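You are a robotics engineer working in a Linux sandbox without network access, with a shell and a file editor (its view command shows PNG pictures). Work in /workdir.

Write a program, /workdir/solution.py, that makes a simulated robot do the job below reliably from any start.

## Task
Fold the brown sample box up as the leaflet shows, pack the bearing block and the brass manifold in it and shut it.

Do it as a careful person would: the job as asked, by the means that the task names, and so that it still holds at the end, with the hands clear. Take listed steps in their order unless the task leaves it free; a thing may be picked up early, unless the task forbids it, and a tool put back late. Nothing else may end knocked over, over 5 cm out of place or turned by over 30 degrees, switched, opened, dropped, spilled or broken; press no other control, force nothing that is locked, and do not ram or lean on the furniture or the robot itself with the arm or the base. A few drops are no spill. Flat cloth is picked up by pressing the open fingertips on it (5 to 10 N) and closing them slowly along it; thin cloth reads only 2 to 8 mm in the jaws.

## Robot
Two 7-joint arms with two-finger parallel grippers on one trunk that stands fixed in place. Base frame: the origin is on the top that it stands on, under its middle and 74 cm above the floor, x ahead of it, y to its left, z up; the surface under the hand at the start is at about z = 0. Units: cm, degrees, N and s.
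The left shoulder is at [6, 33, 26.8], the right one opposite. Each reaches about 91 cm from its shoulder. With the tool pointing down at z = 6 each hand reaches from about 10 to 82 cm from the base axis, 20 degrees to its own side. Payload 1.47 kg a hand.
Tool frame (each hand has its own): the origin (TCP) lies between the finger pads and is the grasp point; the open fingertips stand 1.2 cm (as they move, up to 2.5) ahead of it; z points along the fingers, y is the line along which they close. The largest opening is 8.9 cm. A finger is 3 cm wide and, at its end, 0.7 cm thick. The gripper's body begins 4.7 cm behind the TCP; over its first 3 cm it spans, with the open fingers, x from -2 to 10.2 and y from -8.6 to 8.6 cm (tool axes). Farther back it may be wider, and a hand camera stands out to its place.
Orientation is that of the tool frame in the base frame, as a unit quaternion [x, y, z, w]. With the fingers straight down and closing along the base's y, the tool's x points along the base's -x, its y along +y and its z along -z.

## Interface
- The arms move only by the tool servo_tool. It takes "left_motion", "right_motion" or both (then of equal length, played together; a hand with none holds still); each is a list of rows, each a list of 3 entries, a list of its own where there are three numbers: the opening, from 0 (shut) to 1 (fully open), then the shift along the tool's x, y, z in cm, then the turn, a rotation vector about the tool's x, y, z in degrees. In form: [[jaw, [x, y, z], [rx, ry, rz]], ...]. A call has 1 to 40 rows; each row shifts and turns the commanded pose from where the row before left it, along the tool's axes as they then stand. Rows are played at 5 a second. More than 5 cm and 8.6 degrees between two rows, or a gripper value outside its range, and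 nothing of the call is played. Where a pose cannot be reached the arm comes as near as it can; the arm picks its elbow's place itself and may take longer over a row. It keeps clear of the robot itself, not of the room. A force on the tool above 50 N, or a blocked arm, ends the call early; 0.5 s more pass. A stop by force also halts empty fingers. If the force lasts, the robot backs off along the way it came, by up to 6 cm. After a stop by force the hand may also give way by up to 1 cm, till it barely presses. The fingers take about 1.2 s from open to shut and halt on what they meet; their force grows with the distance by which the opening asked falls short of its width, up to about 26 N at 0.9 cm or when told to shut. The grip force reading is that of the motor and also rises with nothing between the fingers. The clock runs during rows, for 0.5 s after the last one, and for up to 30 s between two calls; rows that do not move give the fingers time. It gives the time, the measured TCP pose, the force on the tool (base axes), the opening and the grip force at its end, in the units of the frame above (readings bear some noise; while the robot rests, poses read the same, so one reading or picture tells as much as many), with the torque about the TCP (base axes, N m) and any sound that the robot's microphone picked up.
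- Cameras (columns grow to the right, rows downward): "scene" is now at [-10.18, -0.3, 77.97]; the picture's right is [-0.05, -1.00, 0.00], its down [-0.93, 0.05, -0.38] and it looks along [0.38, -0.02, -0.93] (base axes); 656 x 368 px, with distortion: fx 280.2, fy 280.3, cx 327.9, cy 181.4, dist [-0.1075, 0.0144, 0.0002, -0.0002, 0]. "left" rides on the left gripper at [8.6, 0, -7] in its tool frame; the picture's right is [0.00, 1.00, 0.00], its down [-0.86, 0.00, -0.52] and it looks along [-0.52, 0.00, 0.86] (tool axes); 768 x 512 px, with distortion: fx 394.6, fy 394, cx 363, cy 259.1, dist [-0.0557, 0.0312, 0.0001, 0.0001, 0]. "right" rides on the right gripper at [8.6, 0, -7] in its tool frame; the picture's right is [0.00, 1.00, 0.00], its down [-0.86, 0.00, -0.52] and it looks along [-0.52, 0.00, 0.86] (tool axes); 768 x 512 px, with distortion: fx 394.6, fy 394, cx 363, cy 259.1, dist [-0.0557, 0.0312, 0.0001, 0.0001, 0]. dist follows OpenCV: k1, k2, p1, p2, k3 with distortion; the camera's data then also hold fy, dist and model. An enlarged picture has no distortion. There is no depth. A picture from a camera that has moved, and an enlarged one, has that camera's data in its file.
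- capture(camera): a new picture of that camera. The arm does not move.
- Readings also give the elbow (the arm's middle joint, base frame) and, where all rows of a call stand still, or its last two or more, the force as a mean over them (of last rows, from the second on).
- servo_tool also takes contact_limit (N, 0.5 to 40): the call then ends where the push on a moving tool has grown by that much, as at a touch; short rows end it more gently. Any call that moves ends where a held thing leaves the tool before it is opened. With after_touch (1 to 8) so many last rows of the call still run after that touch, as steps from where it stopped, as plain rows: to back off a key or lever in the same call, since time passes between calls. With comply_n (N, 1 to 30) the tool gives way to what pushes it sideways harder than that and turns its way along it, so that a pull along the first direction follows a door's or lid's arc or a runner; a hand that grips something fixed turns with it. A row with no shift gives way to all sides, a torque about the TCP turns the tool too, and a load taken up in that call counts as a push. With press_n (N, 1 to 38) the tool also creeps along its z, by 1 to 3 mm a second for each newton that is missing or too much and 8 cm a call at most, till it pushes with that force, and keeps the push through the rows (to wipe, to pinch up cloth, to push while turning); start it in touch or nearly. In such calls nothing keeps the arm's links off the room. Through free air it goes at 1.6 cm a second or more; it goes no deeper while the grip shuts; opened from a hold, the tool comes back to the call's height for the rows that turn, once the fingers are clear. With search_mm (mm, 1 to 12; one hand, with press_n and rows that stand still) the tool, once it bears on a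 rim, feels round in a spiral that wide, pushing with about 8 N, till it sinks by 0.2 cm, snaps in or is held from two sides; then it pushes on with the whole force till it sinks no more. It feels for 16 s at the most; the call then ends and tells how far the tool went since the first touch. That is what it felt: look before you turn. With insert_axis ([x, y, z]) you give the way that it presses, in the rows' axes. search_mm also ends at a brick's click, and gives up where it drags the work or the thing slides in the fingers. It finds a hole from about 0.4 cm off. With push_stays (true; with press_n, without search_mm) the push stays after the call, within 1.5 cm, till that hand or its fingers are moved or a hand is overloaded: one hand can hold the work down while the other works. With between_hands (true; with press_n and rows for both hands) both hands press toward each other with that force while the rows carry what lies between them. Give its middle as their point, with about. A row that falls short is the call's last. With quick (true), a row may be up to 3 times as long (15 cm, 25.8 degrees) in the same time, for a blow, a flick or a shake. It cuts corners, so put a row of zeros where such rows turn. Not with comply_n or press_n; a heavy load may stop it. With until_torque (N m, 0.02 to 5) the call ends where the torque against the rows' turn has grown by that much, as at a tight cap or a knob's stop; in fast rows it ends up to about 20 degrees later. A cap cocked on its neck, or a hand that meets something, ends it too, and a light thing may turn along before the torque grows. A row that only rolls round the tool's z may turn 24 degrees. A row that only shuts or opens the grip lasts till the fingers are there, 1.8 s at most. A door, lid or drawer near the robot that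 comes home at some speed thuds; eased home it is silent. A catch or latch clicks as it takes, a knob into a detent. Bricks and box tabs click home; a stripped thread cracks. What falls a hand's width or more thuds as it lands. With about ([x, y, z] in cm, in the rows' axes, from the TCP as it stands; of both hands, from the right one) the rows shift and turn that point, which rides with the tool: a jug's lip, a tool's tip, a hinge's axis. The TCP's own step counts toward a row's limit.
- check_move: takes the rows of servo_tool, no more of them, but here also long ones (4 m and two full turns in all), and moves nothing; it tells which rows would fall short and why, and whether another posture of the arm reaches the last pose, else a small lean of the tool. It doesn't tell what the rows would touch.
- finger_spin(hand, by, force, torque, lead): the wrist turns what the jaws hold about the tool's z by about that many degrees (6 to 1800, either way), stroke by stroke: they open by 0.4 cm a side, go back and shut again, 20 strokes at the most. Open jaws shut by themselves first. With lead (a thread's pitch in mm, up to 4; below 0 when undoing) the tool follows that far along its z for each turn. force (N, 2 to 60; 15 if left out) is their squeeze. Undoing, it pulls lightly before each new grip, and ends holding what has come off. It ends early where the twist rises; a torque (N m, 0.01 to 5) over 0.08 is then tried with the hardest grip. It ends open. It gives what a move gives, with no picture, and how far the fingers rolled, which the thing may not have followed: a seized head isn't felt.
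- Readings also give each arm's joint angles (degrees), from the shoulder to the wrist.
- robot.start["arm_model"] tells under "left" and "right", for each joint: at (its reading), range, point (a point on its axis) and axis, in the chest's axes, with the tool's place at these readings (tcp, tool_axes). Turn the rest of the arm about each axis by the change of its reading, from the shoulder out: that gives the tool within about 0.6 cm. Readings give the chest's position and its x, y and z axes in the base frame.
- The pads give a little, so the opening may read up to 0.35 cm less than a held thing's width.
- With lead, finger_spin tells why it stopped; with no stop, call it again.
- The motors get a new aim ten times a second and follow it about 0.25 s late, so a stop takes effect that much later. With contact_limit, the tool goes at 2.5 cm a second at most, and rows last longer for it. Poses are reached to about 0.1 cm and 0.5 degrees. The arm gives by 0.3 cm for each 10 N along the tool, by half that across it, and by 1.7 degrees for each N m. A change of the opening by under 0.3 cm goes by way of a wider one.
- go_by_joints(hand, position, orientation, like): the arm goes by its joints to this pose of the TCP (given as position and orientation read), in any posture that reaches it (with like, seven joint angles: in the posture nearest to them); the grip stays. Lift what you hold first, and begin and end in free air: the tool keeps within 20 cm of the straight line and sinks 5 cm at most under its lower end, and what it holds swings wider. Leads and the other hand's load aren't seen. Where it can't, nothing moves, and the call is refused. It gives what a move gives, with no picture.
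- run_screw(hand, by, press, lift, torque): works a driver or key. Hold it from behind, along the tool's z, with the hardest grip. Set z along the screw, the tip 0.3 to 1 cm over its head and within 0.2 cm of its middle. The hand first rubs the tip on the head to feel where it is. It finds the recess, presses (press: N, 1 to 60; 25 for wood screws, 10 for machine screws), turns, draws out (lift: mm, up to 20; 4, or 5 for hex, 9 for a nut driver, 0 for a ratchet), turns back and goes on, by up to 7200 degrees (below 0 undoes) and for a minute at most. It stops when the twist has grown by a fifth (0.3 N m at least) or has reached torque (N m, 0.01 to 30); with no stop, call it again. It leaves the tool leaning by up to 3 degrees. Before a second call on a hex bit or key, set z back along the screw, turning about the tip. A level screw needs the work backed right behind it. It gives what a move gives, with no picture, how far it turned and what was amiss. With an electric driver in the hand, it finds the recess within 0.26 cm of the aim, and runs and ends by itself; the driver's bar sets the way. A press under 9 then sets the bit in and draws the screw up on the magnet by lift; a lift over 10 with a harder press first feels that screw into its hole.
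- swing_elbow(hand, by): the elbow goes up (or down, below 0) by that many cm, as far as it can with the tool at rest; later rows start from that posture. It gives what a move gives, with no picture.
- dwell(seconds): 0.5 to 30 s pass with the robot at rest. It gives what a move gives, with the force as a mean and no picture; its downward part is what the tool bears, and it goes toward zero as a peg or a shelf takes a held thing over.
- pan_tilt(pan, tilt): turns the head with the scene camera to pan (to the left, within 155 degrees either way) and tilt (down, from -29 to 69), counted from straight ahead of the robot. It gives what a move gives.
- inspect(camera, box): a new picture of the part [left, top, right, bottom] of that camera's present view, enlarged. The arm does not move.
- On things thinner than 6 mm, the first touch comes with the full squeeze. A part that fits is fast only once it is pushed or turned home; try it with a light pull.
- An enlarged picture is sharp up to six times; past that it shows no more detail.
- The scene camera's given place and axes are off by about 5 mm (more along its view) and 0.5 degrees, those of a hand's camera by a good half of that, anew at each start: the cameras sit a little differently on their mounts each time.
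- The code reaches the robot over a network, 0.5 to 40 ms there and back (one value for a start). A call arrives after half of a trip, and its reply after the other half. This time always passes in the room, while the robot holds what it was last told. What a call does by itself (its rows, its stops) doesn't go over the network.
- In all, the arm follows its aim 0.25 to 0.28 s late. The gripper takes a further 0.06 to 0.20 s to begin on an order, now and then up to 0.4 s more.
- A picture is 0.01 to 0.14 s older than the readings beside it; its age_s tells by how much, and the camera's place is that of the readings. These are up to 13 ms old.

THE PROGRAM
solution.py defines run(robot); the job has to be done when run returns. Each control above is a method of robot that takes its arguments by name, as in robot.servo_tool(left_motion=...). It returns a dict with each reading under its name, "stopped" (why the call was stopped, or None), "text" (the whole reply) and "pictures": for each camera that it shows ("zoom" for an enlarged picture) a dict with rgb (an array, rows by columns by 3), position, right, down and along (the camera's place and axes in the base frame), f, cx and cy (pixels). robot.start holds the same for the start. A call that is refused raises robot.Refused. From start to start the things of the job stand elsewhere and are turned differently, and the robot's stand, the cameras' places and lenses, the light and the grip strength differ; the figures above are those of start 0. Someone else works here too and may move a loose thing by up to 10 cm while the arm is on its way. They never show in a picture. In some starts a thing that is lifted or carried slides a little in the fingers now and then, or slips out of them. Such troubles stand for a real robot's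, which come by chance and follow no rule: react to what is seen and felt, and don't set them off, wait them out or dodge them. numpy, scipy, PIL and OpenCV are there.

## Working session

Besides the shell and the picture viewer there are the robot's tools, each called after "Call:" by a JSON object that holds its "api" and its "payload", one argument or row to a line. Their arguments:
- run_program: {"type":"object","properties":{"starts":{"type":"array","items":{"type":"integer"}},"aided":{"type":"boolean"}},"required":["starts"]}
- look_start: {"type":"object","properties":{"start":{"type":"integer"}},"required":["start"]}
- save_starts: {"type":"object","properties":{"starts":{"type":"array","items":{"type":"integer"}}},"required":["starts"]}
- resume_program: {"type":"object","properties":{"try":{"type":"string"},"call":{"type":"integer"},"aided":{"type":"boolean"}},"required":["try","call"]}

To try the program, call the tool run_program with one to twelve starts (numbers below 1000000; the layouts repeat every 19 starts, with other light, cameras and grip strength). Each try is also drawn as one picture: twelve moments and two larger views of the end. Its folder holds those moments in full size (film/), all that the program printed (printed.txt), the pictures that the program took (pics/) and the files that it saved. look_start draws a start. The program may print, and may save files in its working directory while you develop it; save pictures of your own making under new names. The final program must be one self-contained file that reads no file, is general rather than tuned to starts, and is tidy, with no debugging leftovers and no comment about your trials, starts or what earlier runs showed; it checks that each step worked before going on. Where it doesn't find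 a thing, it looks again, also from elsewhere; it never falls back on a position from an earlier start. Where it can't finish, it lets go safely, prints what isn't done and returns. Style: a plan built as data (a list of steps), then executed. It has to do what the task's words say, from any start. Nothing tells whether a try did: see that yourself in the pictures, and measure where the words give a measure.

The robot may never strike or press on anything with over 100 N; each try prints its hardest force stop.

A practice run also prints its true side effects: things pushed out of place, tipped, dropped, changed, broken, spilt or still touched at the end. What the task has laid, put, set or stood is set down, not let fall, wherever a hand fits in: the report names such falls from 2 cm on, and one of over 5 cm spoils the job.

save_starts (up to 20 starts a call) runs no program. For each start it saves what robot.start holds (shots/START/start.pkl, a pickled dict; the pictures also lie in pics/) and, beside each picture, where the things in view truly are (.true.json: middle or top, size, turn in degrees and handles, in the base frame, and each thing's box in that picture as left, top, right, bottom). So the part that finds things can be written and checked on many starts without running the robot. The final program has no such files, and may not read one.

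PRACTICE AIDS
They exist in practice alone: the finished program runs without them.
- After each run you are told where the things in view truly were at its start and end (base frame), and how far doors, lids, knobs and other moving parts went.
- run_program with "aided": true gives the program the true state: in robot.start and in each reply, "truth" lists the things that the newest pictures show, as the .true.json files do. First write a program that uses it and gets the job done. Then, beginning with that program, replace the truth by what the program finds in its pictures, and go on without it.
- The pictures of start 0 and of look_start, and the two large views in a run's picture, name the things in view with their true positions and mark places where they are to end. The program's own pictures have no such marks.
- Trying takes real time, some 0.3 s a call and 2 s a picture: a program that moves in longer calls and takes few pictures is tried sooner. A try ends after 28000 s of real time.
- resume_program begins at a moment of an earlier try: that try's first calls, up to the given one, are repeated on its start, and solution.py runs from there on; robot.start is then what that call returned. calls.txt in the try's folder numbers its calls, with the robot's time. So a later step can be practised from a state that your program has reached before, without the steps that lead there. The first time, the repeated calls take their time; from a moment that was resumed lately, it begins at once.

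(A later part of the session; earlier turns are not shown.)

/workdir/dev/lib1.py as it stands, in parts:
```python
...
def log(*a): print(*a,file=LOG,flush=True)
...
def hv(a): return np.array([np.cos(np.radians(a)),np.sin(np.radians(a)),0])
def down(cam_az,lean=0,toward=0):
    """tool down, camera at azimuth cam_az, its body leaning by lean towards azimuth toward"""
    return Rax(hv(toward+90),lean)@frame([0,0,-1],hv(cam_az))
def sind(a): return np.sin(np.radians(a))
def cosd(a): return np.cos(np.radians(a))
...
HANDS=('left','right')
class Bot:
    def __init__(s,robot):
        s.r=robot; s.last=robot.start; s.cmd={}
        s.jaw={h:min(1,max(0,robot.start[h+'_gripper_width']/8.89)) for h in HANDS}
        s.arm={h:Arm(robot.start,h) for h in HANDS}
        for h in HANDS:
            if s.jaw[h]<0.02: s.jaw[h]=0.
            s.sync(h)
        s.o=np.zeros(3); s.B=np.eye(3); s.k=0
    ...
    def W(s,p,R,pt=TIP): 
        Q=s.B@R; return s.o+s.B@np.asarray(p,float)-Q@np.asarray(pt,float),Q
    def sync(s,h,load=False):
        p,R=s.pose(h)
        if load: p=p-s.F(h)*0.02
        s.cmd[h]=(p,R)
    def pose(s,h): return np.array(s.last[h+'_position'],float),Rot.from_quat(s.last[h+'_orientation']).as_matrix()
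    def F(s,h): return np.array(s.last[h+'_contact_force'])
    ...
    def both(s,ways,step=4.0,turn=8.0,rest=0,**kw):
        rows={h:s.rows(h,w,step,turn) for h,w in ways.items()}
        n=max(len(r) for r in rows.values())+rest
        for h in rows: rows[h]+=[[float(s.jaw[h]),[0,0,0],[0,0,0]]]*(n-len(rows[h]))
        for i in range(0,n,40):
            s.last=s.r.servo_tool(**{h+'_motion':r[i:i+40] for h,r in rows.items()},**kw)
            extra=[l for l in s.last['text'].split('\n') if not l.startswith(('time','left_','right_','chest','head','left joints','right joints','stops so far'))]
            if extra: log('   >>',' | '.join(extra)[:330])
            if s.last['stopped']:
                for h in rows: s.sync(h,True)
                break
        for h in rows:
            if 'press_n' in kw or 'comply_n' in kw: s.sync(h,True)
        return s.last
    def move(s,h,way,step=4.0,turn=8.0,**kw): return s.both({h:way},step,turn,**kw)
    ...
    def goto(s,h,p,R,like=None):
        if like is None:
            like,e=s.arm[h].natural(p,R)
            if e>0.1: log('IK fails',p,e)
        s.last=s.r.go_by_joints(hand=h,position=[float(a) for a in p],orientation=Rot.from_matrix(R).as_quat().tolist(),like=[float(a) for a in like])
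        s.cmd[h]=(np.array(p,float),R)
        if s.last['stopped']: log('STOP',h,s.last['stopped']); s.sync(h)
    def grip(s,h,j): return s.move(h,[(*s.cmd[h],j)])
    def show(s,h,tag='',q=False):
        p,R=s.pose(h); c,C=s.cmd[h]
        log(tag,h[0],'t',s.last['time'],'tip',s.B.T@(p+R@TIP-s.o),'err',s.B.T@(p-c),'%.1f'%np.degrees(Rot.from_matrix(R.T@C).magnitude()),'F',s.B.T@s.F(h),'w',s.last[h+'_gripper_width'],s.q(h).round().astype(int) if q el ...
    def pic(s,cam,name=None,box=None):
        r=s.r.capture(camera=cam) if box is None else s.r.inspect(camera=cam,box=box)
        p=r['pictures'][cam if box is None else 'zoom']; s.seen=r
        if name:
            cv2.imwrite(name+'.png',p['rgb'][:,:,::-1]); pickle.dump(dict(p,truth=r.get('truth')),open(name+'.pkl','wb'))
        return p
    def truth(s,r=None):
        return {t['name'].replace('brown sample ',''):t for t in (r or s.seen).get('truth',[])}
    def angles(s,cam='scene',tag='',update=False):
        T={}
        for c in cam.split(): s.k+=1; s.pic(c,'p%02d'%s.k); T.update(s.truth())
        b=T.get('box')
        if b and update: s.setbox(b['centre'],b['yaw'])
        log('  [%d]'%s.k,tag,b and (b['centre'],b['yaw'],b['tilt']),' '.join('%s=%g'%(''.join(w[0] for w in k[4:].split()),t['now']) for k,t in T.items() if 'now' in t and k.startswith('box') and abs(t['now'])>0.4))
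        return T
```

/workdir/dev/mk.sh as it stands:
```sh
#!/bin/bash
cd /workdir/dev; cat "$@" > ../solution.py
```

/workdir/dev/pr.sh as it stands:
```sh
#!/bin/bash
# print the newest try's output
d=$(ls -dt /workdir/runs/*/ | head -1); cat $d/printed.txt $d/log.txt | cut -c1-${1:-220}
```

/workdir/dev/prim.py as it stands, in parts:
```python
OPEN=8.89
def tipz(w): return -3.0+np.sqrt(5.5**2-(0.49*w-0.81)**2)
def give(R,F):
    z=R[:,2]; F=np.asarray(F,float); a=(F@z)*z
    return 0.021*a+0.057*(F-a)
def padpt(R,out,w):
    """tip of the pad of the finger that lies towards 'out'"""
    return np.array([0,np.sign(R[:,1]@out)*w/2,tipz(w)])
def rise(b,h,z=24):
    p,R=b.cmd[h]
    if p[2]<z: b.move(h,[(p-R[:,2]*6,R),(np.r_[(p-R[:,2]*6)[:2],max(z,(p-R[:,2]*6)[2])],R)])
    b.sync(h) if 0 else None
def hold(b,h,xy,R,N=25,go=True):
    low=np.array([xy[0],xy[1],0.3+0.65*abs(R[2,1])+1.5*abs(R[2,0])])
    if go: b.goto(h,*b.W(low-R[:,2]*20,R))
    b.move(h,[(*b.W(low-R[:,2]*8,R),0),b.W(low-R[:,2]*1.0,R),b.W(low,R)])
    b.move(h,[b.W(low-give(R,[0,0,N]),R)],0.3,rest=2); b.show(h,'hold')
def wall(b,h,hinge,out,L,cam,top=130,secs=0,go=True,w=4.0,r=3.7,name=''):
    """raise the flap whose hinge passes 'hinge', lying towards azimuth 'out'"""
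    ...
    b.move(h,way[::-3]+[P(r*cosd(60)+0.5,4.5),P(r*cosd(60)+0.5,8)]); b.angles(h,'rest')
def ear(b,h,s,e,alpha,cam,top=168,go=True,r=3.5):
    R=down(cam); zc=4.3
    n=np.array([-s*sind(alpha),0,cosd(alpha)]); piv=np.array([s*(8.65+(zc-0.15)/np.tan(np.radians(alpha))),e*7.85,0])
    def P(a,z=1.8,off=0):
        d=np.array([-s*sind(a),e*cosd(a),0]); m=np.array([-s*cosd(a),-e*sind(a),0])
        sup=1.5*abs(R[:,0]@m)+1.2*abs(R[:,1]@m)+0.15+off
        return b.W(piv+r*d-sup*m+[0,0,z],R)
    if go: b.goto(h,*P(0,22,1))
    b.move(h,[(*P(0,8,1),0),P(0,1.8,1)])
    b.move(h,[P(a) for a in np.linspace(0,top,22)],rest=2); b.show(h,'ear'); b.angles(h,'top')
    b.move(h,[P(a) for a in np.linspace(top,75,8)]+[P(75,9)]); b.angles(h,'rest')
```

```bash
cd /workdir/dev; ./pr.sh | tail -35
```

```text
 r t 27.6 tip [-2.86  0.56  0.27] err [0. 0. 0.] 0.0 F [-3.27 -2.82 12.1 ] w 0.0 
 r t 28.5 tip [-0.93  0.28  0.27] err [-0.04  0.04  0.37] 0.2 F [-4.74 -0.02 12.2 ] w 0.0 [ 60  -2  15 160   2  22  66]
  [1]  ([16.9, -2.3, 0.2], 8.0, 0) 
 r t 29.5 tip [ 1.11 -0.08  0.28] err [0.04 0.01 0.38] 0.2 F [-6.44  0.09 12.2 ] w 0.0 [ 58  -1  13 159   1  22  63]
  [2]  ([18.3, -2.4, 0.2], 9.0, 0) 
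 r t 30.4 tip [ 3.09 -0.47  0.25] err [ 0.03 -0.04  0.35] 0.2 F [-4.39 -0.47 13.3 ] w 0.0 [ 56   0  12 158   0  22  60]
  [3]  ([19.7, -2.5, 0.2], 10.0, 0) 
 r t 31.4 tip [ 5.09 -0.76  0.27] err [ 0.07 -0.01  0.37] 0.1 F [-5.77  0.61 13.1 ] w 0.0 [ 54   1  10 156   0  22  57]
  [4]  ([21.0, -2.4, 0.2], 11.0, 0) 
 r t 32.4 tip [ 7.08 -1.11  0.28] err [ 0.08 -0.03  0.38] 0.2 F [-3.9   1.08 10.  ] w 0.0 [ 52   2   9 155  -1  23  54]
  [5]  ([22.5, -2.4, 0.2], 12.0, 0) 
 r t 33.3 tip [ 9.03 -1.51  0.28] err [ 0.06 -0.1   0.38] 0.3 F [-7.28  0.59 13.4 ] w 0.0 [ 50   4   8 153  -1  24  52]
  [6]  ([23.8, -2.5, 0.2], 14.0, 0) 
 r t 34.3 tip [11.08 -1.96  0.26] err [ 0.14 -0.22  0.36] 0.2 F [-4.87 -0.31 11.2 ] w 0.0 [ 48   5   6 151  -1  24  49]
  [7]  ([25.4, -2.6, 0.2], 17.0, 0) 
```

```bash
cd /workdir/dev; python3 - <<'EOF'
s=open('prim.py').read()
s=s.replace("return 0.021*a+0.057*(F-a)","return 0.03*a+0.06*(F-a)")
s=s.replace("low=np.array([xy[0],xy[1],0.3+0.65*abs(R[2,1])+1.5*abs(R[2,0])])","low=np.array([xy[0],xy[1],0.28+0.3*abs(R[2,1])+1.2*abs(R[2,0])])")
s=s.replace("0.3,rest=2); b.show(h,'hold')","0.3,rest=3); b.show(h,'hold')\n    F=b.F(h); p,Q=b.cmd[h]; b.move(h,[(p-give(Q,[0,0,N]-F),Q)],rest=3); b.show(h,'hold')")
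s+='''
def carry(b,h,c,yaw,w,to,yaw2,zto=0):
    R=down(yaw); R2=down(yaw2); z=tipz(w)+0.15; j=(w+2.5)/OPEN
    b.goto(h,np.array([c[0],c[1],22]),R)
    b.move(h,[(np.array([c[0],c[1],z]),R,j)]); b.grip(h,0); b.move(h,[],rest=2); b.show(h,'gripped')
    b.move(h,[(np.array([c[0],c[1],z+8]),R),(np.array([to[0],to[1],z+8]),R2),(np.array([to[0],to[1],z+zto+0.5]),R2),(np.array([to[0],to[1],z+zto]),R2)],rest=1); b.show(h,'set')
    b.grip(h,(w+1.2)/OPEN); b.move(h,[(np.array([to[0],to[1],22]),R2)])
'''
open('prim.py','w').write(s)
EOF
cat > e8.py <<'EOF'
def run(robot):
    b=Bot(robot); h='right'; rise(b,h,30)
    T=b.angles('scene',update=True)
    m=T['brass manifold']; carry(b,'left',m['centre'],m['yaw']+180,3.2,(27,46),60)
    R=down(0); b.goto(h,*b.W([4,0,22],R))
    for i in range(5):
        T=b.angles('right',update=True); err=np.array([27,-3,0])-b.o
        if np.linalg.norm(err)<1: break
        d=b.B.T@err/0.68; d*=min(1,14/np.linalg.norm(d)); a=-d*0.2+[0,7,0]
        b.move(h,[(*b.W(a+[0,0,3],R),0),b.W(a+[0,0,0.3],R),b.W(a+[0,0,-0.1],R)],rest=1)
        b.move(h,[b.W(a+d+[0,0,-0.1],R)],1.0); b.show(h); b.move(h,[b.W(a+d+[0,0,12],R)])
    b.goto(h,*b.W([5,-14,22],down(-90)))
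    b.grip('left',0)
    hold(b,'left',(0,5),down(0,18,90)); b.angles('right',update=True)
    wall(b,h,(8.65,-3),0,5.25,-90,secs=0)
EOF
./mk.sh lib1.py kin0.py prim.py e8.py
```

```text
(no output)
```

Call:
{"api": "resume_program", "payload": {
  "try": "018_start13",
  "call": 15,
  "aided": true
}}

```text
start 13: the program ran to its end; ended at 73 s after 34 calls; force stops 0; side effects: sb box is still touched; picture: runs/021_start13/film.png
truly, at the start (base frame, cm): brown sample box middle [15.6, -2.5, 0.2], turned 7.0 degrees; bearing block middle [56.1, -35.2, 0.9], turned -60.0 degrees; brown sample box inside top [15.6, -2.4, 0.3], turned 7.0 degrees; brass manifold middle [26.1, 29.0, 0.9], turned -147.0 degrees; leaflet middle [44.9, 3.0, 13.3], turned -92.0 degrees; brown sample box right back ear middle [25.6, 9.5, 0.2], turned to 0.0 degrees (shut 90.0, open 0.0); stapler arm middle [39.5, -30.9, 4.1], turned to -0.0 degrees (shut 0.0, open 9.0); brown sample box right side middle [26.9, -1.1, 0.2], turned to -0.0 degrees (shut 90.0, open 0.0); brown sample box right front ear middle [28.2, -11.8, 0.2], turned to -0.0 degrees (shut 90.0, open 0.0); brown sample box right lid wing middle [23.1, 20.2, 0.2], turned to 0.0 degrees (shut 90.0, open 0.0); stapler middle [39.5, -31.0, 1.6], turned 77.0 degrees; brown sample box back wall middle [14.2, 8.3, 0.2], turned to -0.0 degrees (shut 90.0, open 0.0); brown sample box inner wall middle [17.7, -19.5, 0.2], turned to -0.0 degrees (shut 90.0, open 0.0); brown sample box wall top middle [17.3, -16.5, 0.2], turned to -0.0 degrees (shut 90.0, open 0.0); brown sample box front wall middle [16.9, -13.4, 0.2], turned to -0.0 degrees (shut 90.0, open 0.0); brown sample box lid middle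 [12.9, 18.6, 0.2], turned to 0.0 degrees (shut 90.0, open 0.0)
truly, at the end (base frame, cm): brown sample box middle [26.4, -2.9, 0.2], turned 3.0 degrees; bearing block middle [56.1, -35.2, 0.9], turned -60.0 degrees; brown sample box inside top [26.4, -2.7, 0.3], turned 3.0 degrees; brass manifold middle [27.0, 45.9, 0.9], turned -120.0 degrees; brown sample box back wall middle [25.8, 8.0, 0.2], turned to 0.2 degrees (shut 90.0, open 0.0); brown sample box right side middle [36.5, -2.3, 2.5], turned to 58.5 degrees (shut 90.0, open 0.0); brown sample box right back ear middle [35.9, 8.4, 2.5], turned to 0.2 degrees (shut 90.0, open 0.0); brown sample box right front ear middle [37.1, -13.1, 2.5], turned to -0.0 degrees (shut 90.0, open 0.0); brown sample box left back ear middle [14.4, 7.3, 0.2], turned to 0.4 degrees (shut 90.0, open 0.0); brown sample box left side middle [15.0, -3.5, 0.2], turned to 0.3 degrees (shut 90.0, open 0.0); brown sample box lid middle [25.2, 18.4, 0.2], turned to -0.2 degrees (shut 90.0, open 0.0); brown sample box front wall middle [27.0, -13.8, 0.2], turned to 0.0 degrees (shut 90.0, open 0.0); brown sample box wall top middle [27.2, -16.9, 0.2], turned to -0.0 degrees (shut 90.0, open 0.0); leaflet middle [54.1, 2.6, 13.3], turned -91.0 degrees; brown sample box right lid wing middle [35.5, 19.3, 0.2], turned to 0.0 degrees (shut 90.0, open 0.0); brown sample box left lid wing middle [14.9, 18.2, 0.2], turned to 0.0 degrees (shut 90.0, open 0.0)
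truly, parts that move: brown sample box right back ear turns from 90 (shut) to 0 (open) degrees: 0 at the start, 0 to 0.2 on the way, 0.2 at the end; stapler arm turns from 0 (shut) to 9 (open) degrees: -0 at the start, -0 to -0 on the way, -0 at the end; brown sample box right side turns from 90 (shut) to 0 (open) degrees: -0 at the start, -0 to 114.9 on the way, 58.5 at the end; brown sample box right front ear turns from 90 (shut) to 0 (open) degrees: -0 at the start, -0 to -0 on the way, -0 at the end; brown sample box right lid wing turns from 90 (shut) to 0 (open) degrees: 0 at the start, 0 to 0.1 on the way, 0 at the end; brown sample box back wall turns from 90 (shut) to 0 (open) degrees: -0 at the start, -0 to 0.2 on the way, 0.2 at the end; brown sample box inner wall turns from 90 (shut) to 0 (open) degrees: -0 at the start, -0 to -0 on the way, -0 at the end; brown sample box wall top turns from 90 (shut) to 0 (open) degrees: -0 at the start, -0 to -0 on the way, -0 at the end
```

```bash
cd /workdir/dev; ./pr.sh | tail -35; tail -1 $(ls -dt ../runs/*/ | head -1)calls.txt
```

```text
  [1]  ([15.6, -2.5, 0.2], 7.0, 0) 
gripped l t 28.5 tip [14.28 30.03  0.09] err [ 0.01  0.04 -0.06] 0.2 F [0.49 0.75 0.4 ] w 3.21 
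set l t 31.2 tip [17.22 46.74  0.09] err [-0.   -0.01 -0.06] 0.1 F [-0.56  1.18 -1.9 ] w 3.21 
  [2]  ([15.6, -2.5, 0.2], 7.0, 0) 
 r t 43.3 tip [11.    5.16  0.28] err [-0.05 -0.    0.38] 0.3 F [-4.68  0.47  9.1 ] w 0.0 
  [3]  ([26.8, -2.8, 0.2], 4.0, 0) 
hold l t 53.5 tip [0.01 5.01 0.29] err [ 0.   -0.19  0.73] 0.6 F [-4.75  3.74 23.9 ] w 0.0 
hold l t 54.9 tip [0.01 5.01 0.3 ] err [ 0.27 -0.41  0.81] 1.0 F [ 2.68 -0.39 19.5 ] w 0.0 
  [4]  ([26.8, -2.9, 0.2], 4.0, 0) 
down r t 59.1 tip [12.53 -3.05  0.21] err [-0.08 -0.05  0.04] 0.2 F [-0.09  0.11  2.1 ] w 4.0 
push r t 60.2 tip [11.72 -3.16  0.32] err [ 0.49 -0.16  0.15] 0.8 F [ 8.85 -1.02 -0.1 ] w 4.19 
lift r t 63.9 tip [ 9.26 -3.01  4.21] err [-0.01 -0.01 -0.04] 0.2 F [ 0.68 -0.25  0.5 ] w 4.01 
  [5] lifted ([26.5, -2.9, 0.2], 3.0, 0) rs=11.8
  [6] released ([26.5, -2.9, 0.2], 3.0, 0) rs=11.8
60 r t 67.8 tip [10.08 -2.98  3.58] err [0.9  0.01 0.58] 1.5 F [11.36 -2.4   4.9 ] w 4.3 
top r t 71.3 tip [ 4.74 -2.87  3.52] err [0.33 0.12 0.3 ] 0.5 F [ 2.05 -0.84  4.7 ] w 4.04 
  [7] top ([26.4, -2.9, 0.1], 3.0, 0) rs=114.9
  [8] rest ([26.4, -2.9, 0.2], 3.0, 0) rs=58.5
49 73.2 s capture
```

```bash
cd /workdir/dev; python3 - <<'EOF'
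s=open('prim.py').read()
i=s.index('def hold('); j=s.index('def ear(')
s=s[:i]+'''def hold(b,h,xy,R,N=32,go=True):
    low=np.array([xy[0],xy[1],0.29])
    if go: b.goto(h,*b.W(low-R[:,2]*20,R))
    b.move(h,[(*b.W(low-R[:,2]*8,R),0),b.W(low-R[:,2]*1.0,R),b.W(low,R)])
    b.move(h,[b.W(low-give(R,[0,0,N*0.85])*[.6,.6,1],R)],0.3,rest=3); b.show(h,'hold')
    F=b.F(h); p,Q=b.cmd[h]; b.move(h,[(p-[0,0,0.03*(N-F[2])],Q)],rest=3); b.show(h,'hold')
def wall(b,h,hinge,out,L,cam,top=130,secs=0,go=True,w=4.0,side=0,lap=1.6,name=''):
    """raise the flap whose hinge passes 'hinge', lying towards azimuth 'out'"""
    o=hv(out); R=down(out+cam,6,out); pt=padpt(R,o,w); H=np.array([hinge[0],hinge[1],0.]); Z=np.array([0,0,1.])
    P=lambda d,z:b.W(H+o*d+Z*z,R,pt)
    push=lambda:b.F(h)@b.B@o
    def at():
        p,Q=b.pose(h); v=b.B.T@(p+Q@pt-b.o)-H; return np.array([v@o,v[2]])
    if go: b.goto(h,*P(L+0.7,22))
    b.move(h,[(*P(L+0.8,3),w/OPEN)])
    for k in range(4):
        b.move(h,[P(L+0.8,0.5),P(L+0.7,0.04),P(L+0.1,0.04),P(L-0.45,0.04)],rest=3); d=L-0.45; log('   touch',at(),push())
        d-=min(0.8,(11-push())*0.062); b.move(h,[P(d,0.04)],rest=2); log('   push',at(),push())
        b.move(h,[P(d-(L-0.7)*(1-cosd(a)),0.04+(L-0.28)*sind(a)) for a in range(5,51,5)],rest=3); log('   lift',at(),push()); f=push(); b.angles(h,'lifted')
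        b.move(h,[P(L+0.9,(L-0.28)*sind(50))]); b.angles(h,'released',update=True)
        if f>2: break
    H=H+side*hv(out+90); r=L-lap
    b.move(h,[P(L+0.9,0.35)])
    b.move(h,[P(L*cosd(a),0.15+L*sind(a)-lap) for a in range(22,90,6)]); b.show(h,'90')
    way=[P(r*cosd(a)+0.15*sind(a),0.15+r*sind(a)-0.15*cosd(a)) for a in np.linspace(90,top,8)]
    b.move(h,way,rest=3); b.show(h,'top'); v=at()-[0,0.15]; log('   angle',np.degrees(np.arctan2(v[1],v[0])+np.arcsin(0.15/np.linalg.norm(v)))); b.angles(h,'top')
    for t in secs:
        while t>0: b.last=b.r.dwell(seconds=min(30,t)); t-=30
        b.show(h,'held'); b.angles(h,'top')
        b.move(h,way[::-2]+[P(3.5,r)]); b.angles(h,'rest'); 
        if t is not secs[-1]: b.move(h,way,rest=2)
    b.move(h,way[::-2]+[P(3.5,r),P(3.5,8)])
'''+s[j:]
open('prim.py','w').write(s)
EOF
cat > e9.py <<'EOF'
def run(robot):
    b=Bot(robot); h='right'; b.angles('right',update=True)
    hold(b,'left',(0,5),down(0,18,90)); b.angles('right',update=True)
    wall(b,h,(8.65,0.5),0,5.25,-90,top=137,secs=[0,10,20,60,120],side=-4)
EOF
./mk.sh lib1.py kin0.py prim.py e9.py; cat ../runs/021_start13/calls.txt | sed -n '28,36p' | tr '\n' ';'
```

```text
28 43.3 s servo_tool;29 44.6 s servo_tool;30 44.6 s capture;31 46.6 s go_by_joints;32 48.2 s servo_tool;33 50.1 s go_by_joints;34 51.8 s servo_tool;35 53.5 s servo_tool;36 54.9 s servo_tool;
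```

Call:
{"api": "resume_program", "payload": {
  "try": "021_start13",
  "call": 32,
  "aided": true
}}

```text
start 13: the program ran to its end; ended at 309 s after 47 calls; force stops 0; side effects: sb box is still touched; picture: runs/022_start13/film.png
truly, at the start (base frame, cm): brown sample box middle [15.6, -2.5, 0.2], turned 7.0 degrees; bearing block middle [56.1, -35.2, 0.9], turned -60.0 degrees; brown sample box inside top [15.6, -2.4, 0.3], turned 7.0 degrees; brass manifold middle [26.1, 29.0, 0.9], turned -147.0 degrees; leaflet middle [44.9, 3.0, 13.3], turned -92.0 degrees; brown sample box right back ear middle [25.6, 9.5, 0.2], turned to 0.0 degrees (shut 90.0, open 0.0); stapler arm middle [39.5, -30.9, 4.1], turned to -0.0 degrees (shut 0.0, open 9.0); brown sample box right side middle [26.9, -1.1, 0.2], turned to -0.0 degrees (shut 90.0, open 0.0); brown sample box right front ear middle [28.2, -11.8, 0.2], turned to -0.0 degrees (shut 90.0, open 0.0); brown sample box right lid wing middle [23.1, 20.2, 0.2], turned to 0.0 degrees (shut 90.0, open 0.0); stapler middle [39.5, -31.0, 1.6], turned 77.0 degrees; brown sample box back wall middle [14.2, 8.3, 0.2], turned to -0.0 degrees (shut 90.0, open 0.0); brown sample box inner wall middle [17.7, -19.5, 0.2], turned to -0.0 degrees (shut 90.0, open 0.0); brown sample box wall top middle [17.3, -16.5, 0.2], turned to -0.0 degrees (shut 90.0, open 0.0); brown sample box front wall middle [16.9, -13.4, 0.2], turned to -0.0 degrees (shut 90.0, open 0.0); brown sample box lid middle [12.9, 18.6, 0.2], turned to 0.0 degrees (shut 90.0, open 0.0)
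truly, at the end (base frame, cm): brown sample box middle [26.8, -3.1, 0.1], turned 3.0 degrees; bearing block middle [56.1, -35.2, 0.9], turned -60.0 degrees; brown sample box inside top [26.7, -3.0, 0.3], turned 3.0 degrees; brass manifold middle [27.0, 45.9, 0.9], turned -120.0 degrees; brown sample box back wall middle [26.1, 7.8, 0.2], turned to 0.2 degrees (shut 90.0, open 0.0); brown sample box right side middle [35.9, -2.6, 2.9], turned to 79.7 degrees (shut 90.0, open 0.0); brown sample box right back ear middle [35.3, 8.1, 2.8], turned to -0.3 degrees (shut 90.0, open 0.0); brown sample box right front ear middle [36.5, -13.4, 2.9], turned to -0.1 degrees (shut 90.0, open 0.0); brown sample box left back ear middle [14.8, 7.0, 0.2], turned to 0.4 degrees (shut 90.0, open 0.0); brown sample box left side middle [15.4, -3.8, 0.2], turned to 0.3 degrees (shut 90.0, open 0.0); brown sample box lid middle [25.6, 18.1, 0.2], turned to -0.3 degrees (shut 90.0, open 0.0); brown sample box front wall middle [27.4, -14.1, 0.2], turned to -0.0 degrees (shut 90.0, open 0.0); leaflet middle [54.1, 2.6, 13.3], turned -91.0 degrees; brown sample box wall top middle [27.5, -17.1, 0.2], turned to -0.0 degrees (shut 90.0, open 0.0); brown sample box right lid wing middle [35.8, 19.1, 0.2], turned to 0.0 degrees (shut 90.0, open 0.0); brown sample box left lid wing middle [15.2, 17.9, 0.2], turned to 0.0 degrees (shut 90.0, open 0.0)
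truly, parts that move: brown sample box right back ear turns from 90 (shut) to 0 (open) degrees: 0 at the start, -0.3 to 0.2 on the way, -0.3 at the end; stapler arm turns from 0 (shut) to 9 (open) degrees: -0 at the start, -0 to -0 on the way, -0 at the end; brown sample box right side turns from 90 (shut) to 0 (open) degrees: -0 at the start, -0 to 134.1 on the way, 79.7 at the end; brown sample box right front ear turns from 90 (shut) to 0 (open) degrees: -0 at the start, -0.1 to -0 on the way, -0.1 at the end; brown sample box right lid wing turns from 90 (shut) to 0 (open) degrees: 0 at the start, 0 to 0.1 on the way, 0 at the end; brown sample box back wall turns from 90 (shut) to 0 (open) degrees: -0 at the start, -0 to 0.3 on the way, 0.2 at the end; brown sample box inner wall turns from 90 (shut) to 0 (open) degrees: -0 at the start, -0 to -0 on the way, -0 at the end; brown sample box wall top turns from 90 (shut) to 0 (open) degrees: -0 at the start, -0 to -0 on the way, -0 at the end
```

```bash
cd /workdir/dev; ./pr.sh | tail -45; tail -1 $(ls -dt ../runs/*/ | head -1)calls.txt
```

```text
  [1]  ([26.8, -2.8, 0.2], 4.0, 0) 
hold l t 53.8 tip [0.07 5.06 0.26] err [ 0.07 -0.06  0.85] 0.7 F [-5.32  8.49 30.4 ] w 0.0 
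hold l t 55.1 tip [0.07 5.05 0.26] err [ 0.07 -0.07  0.9 ] 0.7 F [-3.54  8.17 29.4 ] w 0.0 
  [2]  ([26.8, -2.9, 0.1], 4.0, 0) 
   touch [5.31 0.16] 7.3889496192971125
   push [5.24 0.26] 9.841005860700198
   lift [3.5  4.05] 7.024118614043454
  [3] lifted ([26.7, -3.0, 0.1], 4.0, 0) rs=46.7
  [4] released ([26.7, -3.0, 0.1], 4.0, 0) rs=19.3
90 r t 69.3 tip [ 7.1  -3.47  4.11] err [0.24 0.02 0.18] 0.6 F [ 4.36 -0.71  3.1 ] w 4.1 
top r t 72.0 tip [ 4.2  -3.41  3.07] err [0.1  0.08 0.19] 0.4 F [ 0.42 -1.23  3.7 ] w 4.01 
   angle 133.57280226548173
  [5] top ([26.7, -3.0, 0.1], 4.0, 0) rs=131.8
held r t 72.0 tip [ 4.2  -3.41  3.07] err [0.1  0.08 0.19] 0.4 F [ 0.42 -1.23  3.7 ] w 4.01 
  [6] top ([26.7, -3.0, 0.1], 4.0, 0) rs=131.8
  [7] rest ([26.7, -3.0, 0.1], 4.0, 0) rs=68.3
held r t 86.7 tip [ 4.14 -3.49  2.92] err [0.04 0.01 0.04] 0.2 F [ 2.15 -0.75  3.1 ] w 4.03 
  [8] top ([26.7, -3.0, 0.1], 4.0, 0) rs=133.9
  [9] rest ([26.7, -3.0, 0.1], 4.0, 0) rs=79.4
held r t 111.4 tip [ 4.22 -3.47  2.99] err [0.13 0.02 0.11] 0.3 F [ 2.49 -1.68  2.5 ] w 4.05 
  [10] top ([26.7, -3.0, 0.1], 4.0, 0) rs=132.3
  [11] rest ([26.7, -3.0, 0.1], 4.0, 0) rs=79.4
held r t 176.5 tip [ 4.18 -3.54  2.92] err [ 0.08 -0.05  0.04] 0.3 F [ 2.52 -1.18  1.9 ] w 4.02 
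  [12] top ([26.8, -3.1, 0.1], 3.0, 0) rs=134.1
  [13] rest ([26.8, -3.1, 0.1], 3.0, 0) rs=79.8
held r t 302.7 tip [ 4.18 -3.52  2.9 ] err [ 0.08 -0.03  0.02] 0.3 F [ 2.84 -0.9   1.7 ] w 4.03 
  [14] top ([26.8, -3.1, 0.1], 3.0, 0) rs=133.4
  [15] rest ([26.8, -3.1, 0.1], 3.0, 0) rs=79.8
79 308.8 s servo_tool
```

```bash
cd /workdir/dev
python3 - <<'EOF'
s=open('prim.py').read()
s=s.replace("def ear(b,h,s,e,alpha,cam,top=168,go=True,r=3.5):","def ear(b,h,s,e,alpha,cam,top=160,go=True,r=3.5,secs=5):")
s=s.replace("b.show(h,'ear'); b.angles(h,'top')","b.show(h,'ear'); b.angles(h,'top'); b.last=b.r.dwell(seconds=secs)")
s=s.replace("        if t is not secs[-1]: b.move(h,way,rest=2)\n    b.move(h,way[::-2]+[P(3.5,r),P(3.5,8)])","    b.move(h,[P(3.5,8)])")
open('prim.py','w').write(s)
s=open('lib1.py').read()
s=s.replace("        for h in HANDS:\n            if s.jaw[h]<0.02: s.jaw[h]=0.\n            s.sync(h)","        for h in HANDS:\n            if s.jaw[h]<0.02: s.jaw[h]=0.\n            s.sync(h,np.linalg.norm(s.F(h))>4)")
s=s.replace("p=p-s.F(h)*0.02","p=p-s.F(h)*0.03").replace("                for h in rows: s.sync(h,True)\n                break","                for h in rows: s.sync(h)\n                break")
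s=s.replace("        for c in cam.split(): s.k+=1; s.pic(c,'p%02d'%s.k); T.update(s.truth())","        for c in cam.split(): s.k+=1; s.pic(c,'p%02d'%s.k); T.update(s.truth())")
open('lib1.py','w').write(s)
EOF
cat > e9.py <<'EOF'
def run(robot):
    b=Bot(robot); h='right'; b.angles('right',update=True)
    R=b.B.T@b.cmd[h][1]; b.move(h,[b.W([5,-5,9],R),b.W([-13,-3,9],down(-90,6,180))])
    wall(b,h,(-8.65,0.5),180,5.25,90,top=137,secs=[5],side=4,go=False)
    R=down(-90)
    b.move(h,[(*b.W([-10,-10,10],R),0)])
    ear(b,h,-1,-1,79,-90,go=False)
    b.angles('right scene',update=True)
    ear(b,h,1,-1,79,-90,go=False)
    b.angles('scene')
EOF
./mk.sh lib1.py kin0.py prim.py e9.py
```

```text
(no output)
```

Call:
{"api": "resume_program", "payload": {
  "try": "022_start13",
  "call": 79,
  "aided": true
}}

```text
start 13: the program ran to its end; ended at 366 s after 34 calls; force stops 0; side effects: sb box is still touched; picture: runs/023_start13/film.png
truly, at the start (base frame, cm): brown sample box middle [15.6, -2.5, 0.2], turned 7.0 degrees; bearing block middle [56.1, -35.2, 0.9], turned -60.0 degrees; brown sample box inside top [15.6, -2.4, 0.3], turned 7.0 degrees; brass manifold middle [26.1, 29.0, 0.9], turned -147.0 degrees; leaflet middle [44.9, 3.0, 13.3], turned -92.0 degrees; brown sample box right back ear middle [25.6, 9.5, 0.2], turned to 0.0 degrees (shut 90.0, open 0.0); stapler arm middle [39.5, -30.9, 4.1], turned to -0.0 degrees (shut 0.0, open 9.0); brown sample box right side middle [26.9, -1.1, 0.2], turned to -0.0 degrees (shut 90.0, open 0.0); brown sample box right front ear middle [28.2, -11.8, 0.2], turned to -0.0 degrees (shut 90.0, open 0.0); brown sample box right lid wing middle [23.1, 20.2, 0.2], turned to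 0.0 degrees (shut 90.0, open 0.0); stapler middle [39.5, -31.0, 1.6], turned 77.0 degrees; brown sample box back wall middle [14.2, 8.3, 0.2], turned to -0.0 degrees (shut 90.0, open 0.0); brown sample box inner wall middle [17.7, -19.5, 0.2], turned to -0.0 degrees (shut 90.0, open 0.0); brown sample box wall top middle [17.3, -16.5, 0.2], turned to -0.0 degrees (shut 90.0, open 0.0); brown sample box front wall middle [16.9, -13.4, 0.2], turned to -0.0 degrees (shut 90.0, open 0.0); brown sample box lid middle [12.9, 18.6, 0.2], turned to 0.0 degrees (shut 90.0, open 0.0)
truly, at the end (base frame, cm): brown sample box middle [27.1, -3.1, 0.1], turned 5.0 degrees; bearing block middle [56.1, -35.2, 0.9], turned -60.0 degrees; brown sample box inside top [27.1, -2.9, 0.3], turned 5.0 degrees; brass manifold middle [27.0, 45.9, 0.9], turned -120.0 degrees; brown sample box back wall middle [26.2, 7.8, 0.2], turned to 0.2 degrees (shut 90.0, open 0.0); brown sample box right front ear middle [34.6, -10.1, 3.8], turned to 93.4 degrees (shut 90.0, open 0.0); brown sample box right back ear middle [35.8, 8.4, 2.7], turned to -0.3 degrees (shut 90.0, open 0.0); brown sample box left back ear middle [16.6, 6.9, 2.7], turned to -0.1 degrees (shut 90.0, open 0.0); brown sample box right side middle [36.7, -2.3, 2.7], turned to 69.5 degrees (shut 90.0, open 0.0); brown sample box left side middle [17.5, -3.9, 2.7], turned to 68.5 degrees (shut 90.0, open 0.0); brown sample box front wall middle [28.0, -14.0, 0.2], turned to -0.0 degrees (shut 90.0, open 0.0); brown sample box wall top middle [28.3, -17.0, 0.2], turned to 0.2 degrees (shut 90.0, open 0.0); brown sample box inner wall middle [28.5, -20.1, 0.2], turned to 0.0 degrees (shut 90.0, open 0.0); brown sample box left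 front ear middle [20.9, -11.3, 3.8], turned to 93.6 degrees (shut 90.0, open 0.0); brown sample box lid middle [25.4, 18.2, 0.2], turned to -0.3 degrees (shut 90.0, open 0.0); brown sample box right lid wing middle [35.7, 19.4, 0.2], turned to 0.0 degrees (shut 90.0, open 0.0)
truly, parts that move: brown sample box right back ear turns from 90 (shut) to 0 (open) degrees: 0 at the start, -0.3 to 0.2 on the way, -0.3 at the end; stapler arm turns from 0 (shut) to 9 (open) degrees: -0 at the start, -0 to -0 on the way, -0 at the end; brown sample box right side turns from 90 (shut) to 0 (open) degrees: -0 at the start, -0 to 134.1 on the way, 69.5 at the end; brown sample box right front ear turns from 90 (shut) to 0 (open) degrees: -0 at the start, -0.1 to 158.9 on the way, 93.4 at the end; brown sample box right lid wing turns from 90 (shut) to 0 (open) degrees: 0 at the start, 0 to 0.1 on the way, 0 at the end; brown sample box back wall turns from 90 (shut) to 0 (open) degrees: -0 at the start, -0 to 0.3 on the way, 0.2 at the end; brown sample box inner wall turns from 90 (shut) to 0 (open) degrees: -0 at the start, -0 to -0 on the way, 0 at the end; brown sample box wall top turns from 90 (shut) to 0 (open) degrees: -0 at the start, -0 to 0.2 on the way, 0.2 at the end
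```

```bash
cd /workdir/dev; ./pr.sh | tail -45; tail -1 $(ls -dt ../runs/*/ | head -1)calls.txt
```

```text
  [1]  ([26.8, -3.1, 0.1], 3.0, 0) rs=79.7
   touch [5.21 0.04] 12.734506411012168
   push [5.23 0.05] 9.39716018132772
   lift [3.6  3.73] 8.739988271993873
  [2] lifted ([27.1, -3.1, 0.1], 4.0, 0) ls=42.4 rs=79.6
  [3] released ([27.1, -3.1, 0.1], 4.0, 0) ls=16.7 rs=79.6
90 r t 323.7 tip [-6.84 -3.58  3.89] err [-0.   -0.08 -0.04] 0.2 F [-4.03 -0.32  1.4 ] w 4.39 
top r t 326.5 tip [-4.03 -3.47  2.95] err [0.06 0.02 0.07] 0.3 F [-2.17  0.55  3.4 ] w 4.1 
   angle 136.8843233604757
  [4] top ([27.4, -3.1, 0.1], 5.0, 0) ls=130.9 rs=79.6
held r t 332.0 tip [-4.03 -3.48  2.94] err [0.06 0.01 0.06] 0.3 F [-1.51 -0.09  3.  ] w 4.08 
  [5] top ([27.4, -3.1, 0.1], 5.0, 0) ls=131.3 rs=79.6
  [6] rest ([27.3, -3.1, 0.1], 5.0, 0) ls=76.3 rs=79.6
ear r t 342.4 tip [-6.53 -5.2   1.7 ] err [ 0.04 -0.02 -0.1 ] 0.2 F [1.45 0.6  1.2 ] w 0.0 
  [7] top ([27.3, -3.1, 0.1], 5.0, 0) lfe=159.8 ls=68.7 rs=79.6
  [8] rest ([27.3, -3.1, 0.1], 5.0, 0) lfe=93.7 rs=79.6 ls=68.5
  [10]  ([27.3, -3.1, 0.1], 5.0, 0) lfe=93.7 rs=79.6 ls=68.5
ear r t 357.9 tip [ 6.59 -5.15  1.71] err [ 0.01  0.02 -0.09] 0.2 F [-1.39  0.22  1.1 ] w 0.0 
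  [11] top ([27.1, -3.1, 0.1], 5.0, 0) rfe=158.9 rs=69.6 ls=68.5 lfe=93.7
  [12] rest ([27.1, -3.1, 0.1], 5.0, 0) rfe=93.4 rs=69.5 ls=68.5 lfe=93.6
  [13]  ([27.1, -3.1, 0.1], 5.0, 0) rfe=93.4 rs=69.5 ls=68.5 lfe=93.6
113 366.0 s capture
```

```bash
cd /workdir/dev; cat >> prim.py <<'EOF'
def upright(b,h,s,y,cam):
    R=down(cam); sup=1.5*abs(R[0,0])+1.2*abs(R[0,1])
    P=lambda x,z:b.W([s*(x+sup),y,z],R)
    b.move(h,[P(11.5,8),P(11.5,2.2),P(10.2,2.2),P(8.9,2.2)],rest=4); b.angles(h,'upright')
    b.move(h,[P(10.5,2.2),P(10.5,9)]); b.angles(h,'rest')
def stroke(b,h,hinge,out,L,cam,N=7,top=40,w=4.0,go=False,edge=None):
    o=hv(out); R=down(out+cam,6,out); pt=padpt(R,o,w); H=np.array([hinge[0],hinge[1],0.]); Z=np.array([0,0,1.])
    P=lambda d,z:b.W(H+o*d+Z*z,R,pt)
    push=lambda:b.F(h)@b.B@o
    def at():
        p,Q=b.pose(h); v=b.B.T@(p+Q@pt-b.o)-H; return np.array([v@o,v[2]])
    if go: b.goto(h,*P(L+0.7,22))
    b.move(h,[(*P(L+0.8,3),w/OPEN)])
    for k in range(4):
        b.move(h,[P(L+0.8,0.5),P(L+0.7,0.04),P(L+0.1,0.04),P(L-0.3,0.04)],rest=3); d=L-0.3; log('   touch',at(),push())
        d-=min(0.8,(N-push())*0.062); b.move(h,[P(d,0.04)],rest=2); log('   push',at(),push())
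        r=L-N*0.062
        b.move(h,[P(d-r*(1-cosd(a)),0.04+(L-0.28)*sind(a)) for a in np.linspace(0,top,13)[1:]],rest=3); log('   lift',at(),b.B.T@b.F(h)); f=push(); b.angles(h,'lifted')
        b.move(h,[P(L+0.9,(L-0.28)*sind(top))]); b.angles(h,'released',update=True)
        if f>1.2: break
EOF
cat > e9.py <<'EOF'
def run(robot):
    b=Bot(robot); h='right'; b.angles('right',update=True)
    upright(b,h,1,-4,-90); upright(b,h,-1,-4,-90)
    b.move(h,[b.W([-5,-14,10],down(-45)),b.W([0,-19,6],down(0,6,-90))])
    stroke(b,h,(0,-8.15),-90,11.45,90,top=45)
    b.angles('scene')
EOF
./mk.sh lib1.py kin0.py prim.py e9.py
```

```text
(no output)
```

Call:
{"api": "resume_program", "payload": {
  "try": "023_start13",
  "call": 113,
  "aided": true
}}

```text
start 13: the program ran to its end; ended at 408 s after 36 calls; force stops 0; side effects: sb box is still touched; picture: runs/024_start13/film.png
truly, at the start (base frame, cm): brown sample box middle [15.6, -2.5, 0.2], turned 7.0 degrees; bearing block middle [56.1, -35.2, 0.9], turned -60.0 degrees; brown sample box inside top [15.6, -2.4, 0.3], turned 7.0 degrees; brass manifold middle [26.1, 29.0, 0.9], turned -147.0 degrees; leaflet middle [44.9, 3.0, 13.3], turned -92.0 degrees; brown sample box right back ear middle [25.6, 9.5, 0.2], turned to 0.0 degrees (shut 90.0, open 0.0); stapler arm middle [39.5, -30.9, 4.1], turned to -0.0 degrees (shut 0.0, open 9.0); brown sample box right side middle [26.9, -1.1, 0.2], turned to -0.0 degrees (shut 90.0, open 0.0); brown sample box right front ear middle [28.2, -11.8, 0.2], turned to -0.0 degrees (shut 90.0, open 0.0); brown sample box right lid wing middle [23.1, 20.2, 0.2], turned to 0.0 degrees (shut 90.0, open 0.0); stapler middle [39.5, -31.0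, 1.6], turned 77.0 degrees; brown sample box back wall middle [14.2, 8.3, 0.2], turned to -0.0 degrees (shut 90.0, open 0.0); brown sample box inner wall middle [17.7, -19.5, 0.2], turned to -0.0 degrees (shut 90.0, open 0.0); brown sample box wall top middle [17.3, -16.5, 0.2], turned to -0.0 degrees (shut 90.0, open 0.0); brown sample box front wall middle [16.9, -13.4, 0.2], turned to -0.0 degrees (shut 90.0, open 0.0); brown sample box lid middle [12.9, 18.6, 0.2], turned to 0.0 degrees (shut 90.0, open 0.0)
truly, at the end (base frame, cm): brown sample box middle [27.1, -3.0, 0.2], turned 5.0 degrees; bearing block middle [56.1, -35.2, 0.9], turned -60.0 degrees; brown sample box inside top [27.1, -2.8, 0.3], turned 5.0 degrees; brass manifold middle [27.0, 45.9, 0.9], turned -120.0 degrees; brown sample box back wall middle [26.2, 7.9, 0.2], turned to 0.0 degrees (shut 90.0, open 0.0); brown sample box inner wall middle [28.6, -20.0, 0.9], turned to 0.4 degrees (shut 90.0, open 0.0); brown sample box right back ear middle [35.3, 8.5, 2.9], turned to -0.3 degrees (shut 90.0, open 0.0); brown sample box left back ear middle [16.9, 6.9, 2.8], turned to -0.1 degrees (shut 90.0, open 0.0); brown sample box right side middle [36.2, -2.2, 2.9], turned to 79.9 degrees (shut 90.0, open 0.0); brown sample box wall top middle [28.3, -16.9, 0.6], turned to 0.6 degrees (shut 90.0, open 0.0); brown sample box left side middle [17.9, -3.8, 2.8], turned to 76.4 degrees (shut 90.0, open 0.0); brown sample box front wall middle [28.1, -13.9, 0.4], turned to 4.2 degrees (shut 90.0, open 0.0); brown sample box right front ear middle [34.0, -10.1, 3.4], turned to 93.3 degrees (shut 90.0, open 0.0); brown sample box left front ear middle [21.4, -11.2, 3.5], turned to 93.6 degrees (shut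 90.0, open 0.0); stapler arm middle [39.5, -30.9, 4.1], turned to -0.0 degrees (shut 0.0, open 9.0); brown sample box lid middle [25.3, 18.3, 0.2], turned to -0.0 degrees (shut 90.0, open 0.0)
truly, parts that move: brown sample box right back ear turns from 90 (shut) to 0 (open) degrees: 0 at the start, -0.3 to 0 on the way, -0.3 at the end; stapler arm turns from 0 (shut) to 9 (open) degrees: -0 at the start, -0 to -0 on the way, -0 at the end; brown sample box right side turns from 90 (shut) to 0 (open) degrees: -0 at the start, -0 to 91.3 on the way, 79.9 at the end; brown sample box right front ear turns from 90 (shut) to 0 (open) degrees: -0 at the start, -0.1 to 158.9 on the way, 93.3 at the end; brown sample box right lid wing turns from 90 (shut) to 0 (open) degrees: 0 at the start, 0 to 0 on the way, 0 at the end; brown sample box back wall turns from 90 (shut) to 0 (open) degrees: -0 at the start, -0 to 0.3 on the way, 0 at the end; brown sample box inner wall turns from 90 (shut) to 0 (open) degrees: -0 at the start, -0.7 to 0.4 on the way, 0.4 at the end; brown sample box wall top turns from 90 (shut) to 0 (open) degrees: -0 at the start, -1 to 0.6 on the way, 0.6 at the end
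```

```bash
cd /workdir/dev; ./pr.sh | tail -45; tail -1 $(ls -dt ../runs/*/ | head -1)calls.txt
```

```text
  [1]  ([27.1, -3.1, 0.1], 5.0, 0) rfe=93.4 rs=69.5 ls=68.5 lfe=93.6
  [2] upright ([27.1, -3.1, 0.1], 5.0, 0) rs=91.3 rfe=93.4 ls=68.5 lfe=93.6
  [3] rest ([27.1, -3.1, 0.1], 5.0, 0) rs=79.9 rfe=93.4 ls=68.5 lfe=93.6
  [4] upright ([27.1, -3.1, 0.1], 5.0, 0) ls=88.1 lfe=93.6 rs=79.9 rfe=93.3
  [5] rest ([27.1, -3.1, 0.1], 5.0, 0) ls=76.5 lfe=93.6 rs=79.9 rfe=93.3
   touch [11.35  0.13] 5.236254028512422
   push [11.32  0.09] 6.543770863093209
   lift [7.75 8.05] [ 0.13  0.29 -0.1 ]
  [6] lifted ([27.1, -3.1, 0.1], 5.0, 0) wt=-1 iw=-0.6 rs=79.9 fw=1.8 ls=76.5 lfe=93.6 rfe=93.3
  [7] released ([27.1, -3.1, 0.1], 5.0, 0) iw=-0.6 rs=79.9 ls=76.5 wt=-1 fw=1.8 lfe=93.6 rfe=93.3
   touch [11.33  0.11] 5.487786413779367
   push [11.31  0.14] 5.856369417405017
   lift [7.77 8.07] [-0.53 -0.35 -0.3 ]
  [8] lifted ([27.1, -3.1, 0.1], 5.0, 0) wt=-0.9 iw=-0.5 rs=79.9 fw=1.8 ls=76.5 lfe=93.6 rfe=93.3
  [9] released ([27.1, -3.1, 0.1], 5.0, 0) iw=-0.5 rs=79.9 ls=76.5 wt=-0.9 fw=1.8 lfe=93.6 rfe=93.3
   touch [11.34  0.2 ] 5.0245513618325575
   push [11.31  0.15] 7.558615978435751
   lift [7.76 8.07] [0.42 0.26 0.  ]
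  [10] lifted ([27.1, -3.0, 0.1], 5.0, 0) wt=-0.9 iw=-0.5 rs=79.9 fw=1.9 ls=76.5 lfe=93.6 rfe=93.3
  [11] released ([27.1, -3.0, 0.1], 5.0, 0) iw=-0.5 rs=79.9 ls=76.5 wt=-0.9 fw=1.9 lfe=93.6 rfe=93.3
   touch [11.42  0.17] 5.687025353397717
   push [11.39  0.12] 6.77412394702387
   >> stopped in row 3 (right hand): the held thing left the tool; the commanded pose is now the measured one
   lift [11.4   0.71] [-0.17 -0.79  0.3 ]
  [12] lifted ([27.1, -2.9, 0.2], 5.0, 0) wt=0.6 fw=3.8 rs=79.9 ls=76.4 rfe=93.3 lfe=93.6
  [13] released ([27.1, -3.0, 0.2], 5.0, 0) rs=79.9 wt=0.6 ls=76.4 fw=4.2 rfe=93.3 lfe=93.6
  [14]  ([27.1, -3.0, 0.2], 5.0, 0) rs=79.9 wt=0.6 ls=76.4 fw=4.2 rfe=93.3 lfe=93.6
149 407.7 s capture
```

```bash
cd /workdir/dev; cat >> prim.py <<'EOF'
def sidelift(b,h,s,e,x,rad,cam,N=6,top=35,w=7.0,lean=15,go=False,toe=0):
    """raise the chain at the front (e=-1) or back (e=1) by its side edge at s*x, rad from the hinge"""
    out=90-90*s+toe*s*e; o=hv(out); R=down(out+cam,lean,out); pt=padpt(R,o,w)
    P=lambda d,a,z=0:b.W(np.array([s*x,e*(8.15+rad*cosd(a)),z+rad*sind(a)])+o*d,R,pt)
    push=lambda:b.F(h)@b.B@o
    def at():
        p,Q=b.pose(h); return b.B.T@(p+Q@pt-b.o)
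    if go: b.goto(h,*P(0.8,0,22))
    b.move(h,[(*P(0.8,0,3),w/OPEN)])
    for k in range(3):
        b.move(h,[P(0.8,0,0.5),P(0.7,0,0.04),P(0.1,0,0.04),P(-0.3,0,0.04)],rest=3); d=-0.3; log('   touch',at(),b.B.T@b.F(h))
        d-=min(0.8,(N-push())*0.062); b.move(h,[P(d,0,0.04)],rest=2); log('   push',at(),b.B.T@b.F(h))
        b.move(h,[P(d,a,0.04) for a in np.linspace(0,top,11)[1:]],rest=3); log('   lift',at(),b.B.T@b.F(h)); f=push(); b.angles(h,'lifted')
        b.move(h,[P(2,top)]); b.angles(h,'released',update=True)
        if f>1.2: break
EOF
cat > e9.py <<'EOF'
def run(robot):
    b=Bot(robot); h='right'; b.angles('right',update=True)
    b.move(h,[b.W([3,-17,10],down(-90)),b.W([5,-17,5],down(-90,15,0))])
    sidelift(b,h,1,-1,8.15,9.3,-90)
    b.angles('scene')
EOF
./mk.sh lib1.py kin0.py prim.py e9.py; sed -n '114,124p' ../runs/024_start13/calls.txt | tr '\n' ';'
```

```text
114 366.1 s capture;115 368.9 s servo_tool;116 368.9 s capture;117 370.0 s servo_tool;118 370.0 s capture;119 373.6 s servo_tool;120 373.6 s capture;121 374.9 s servo_tool;122 374.9 s capture;123 377.9 s servo_tool;124 379.1 s servo_tool;
```

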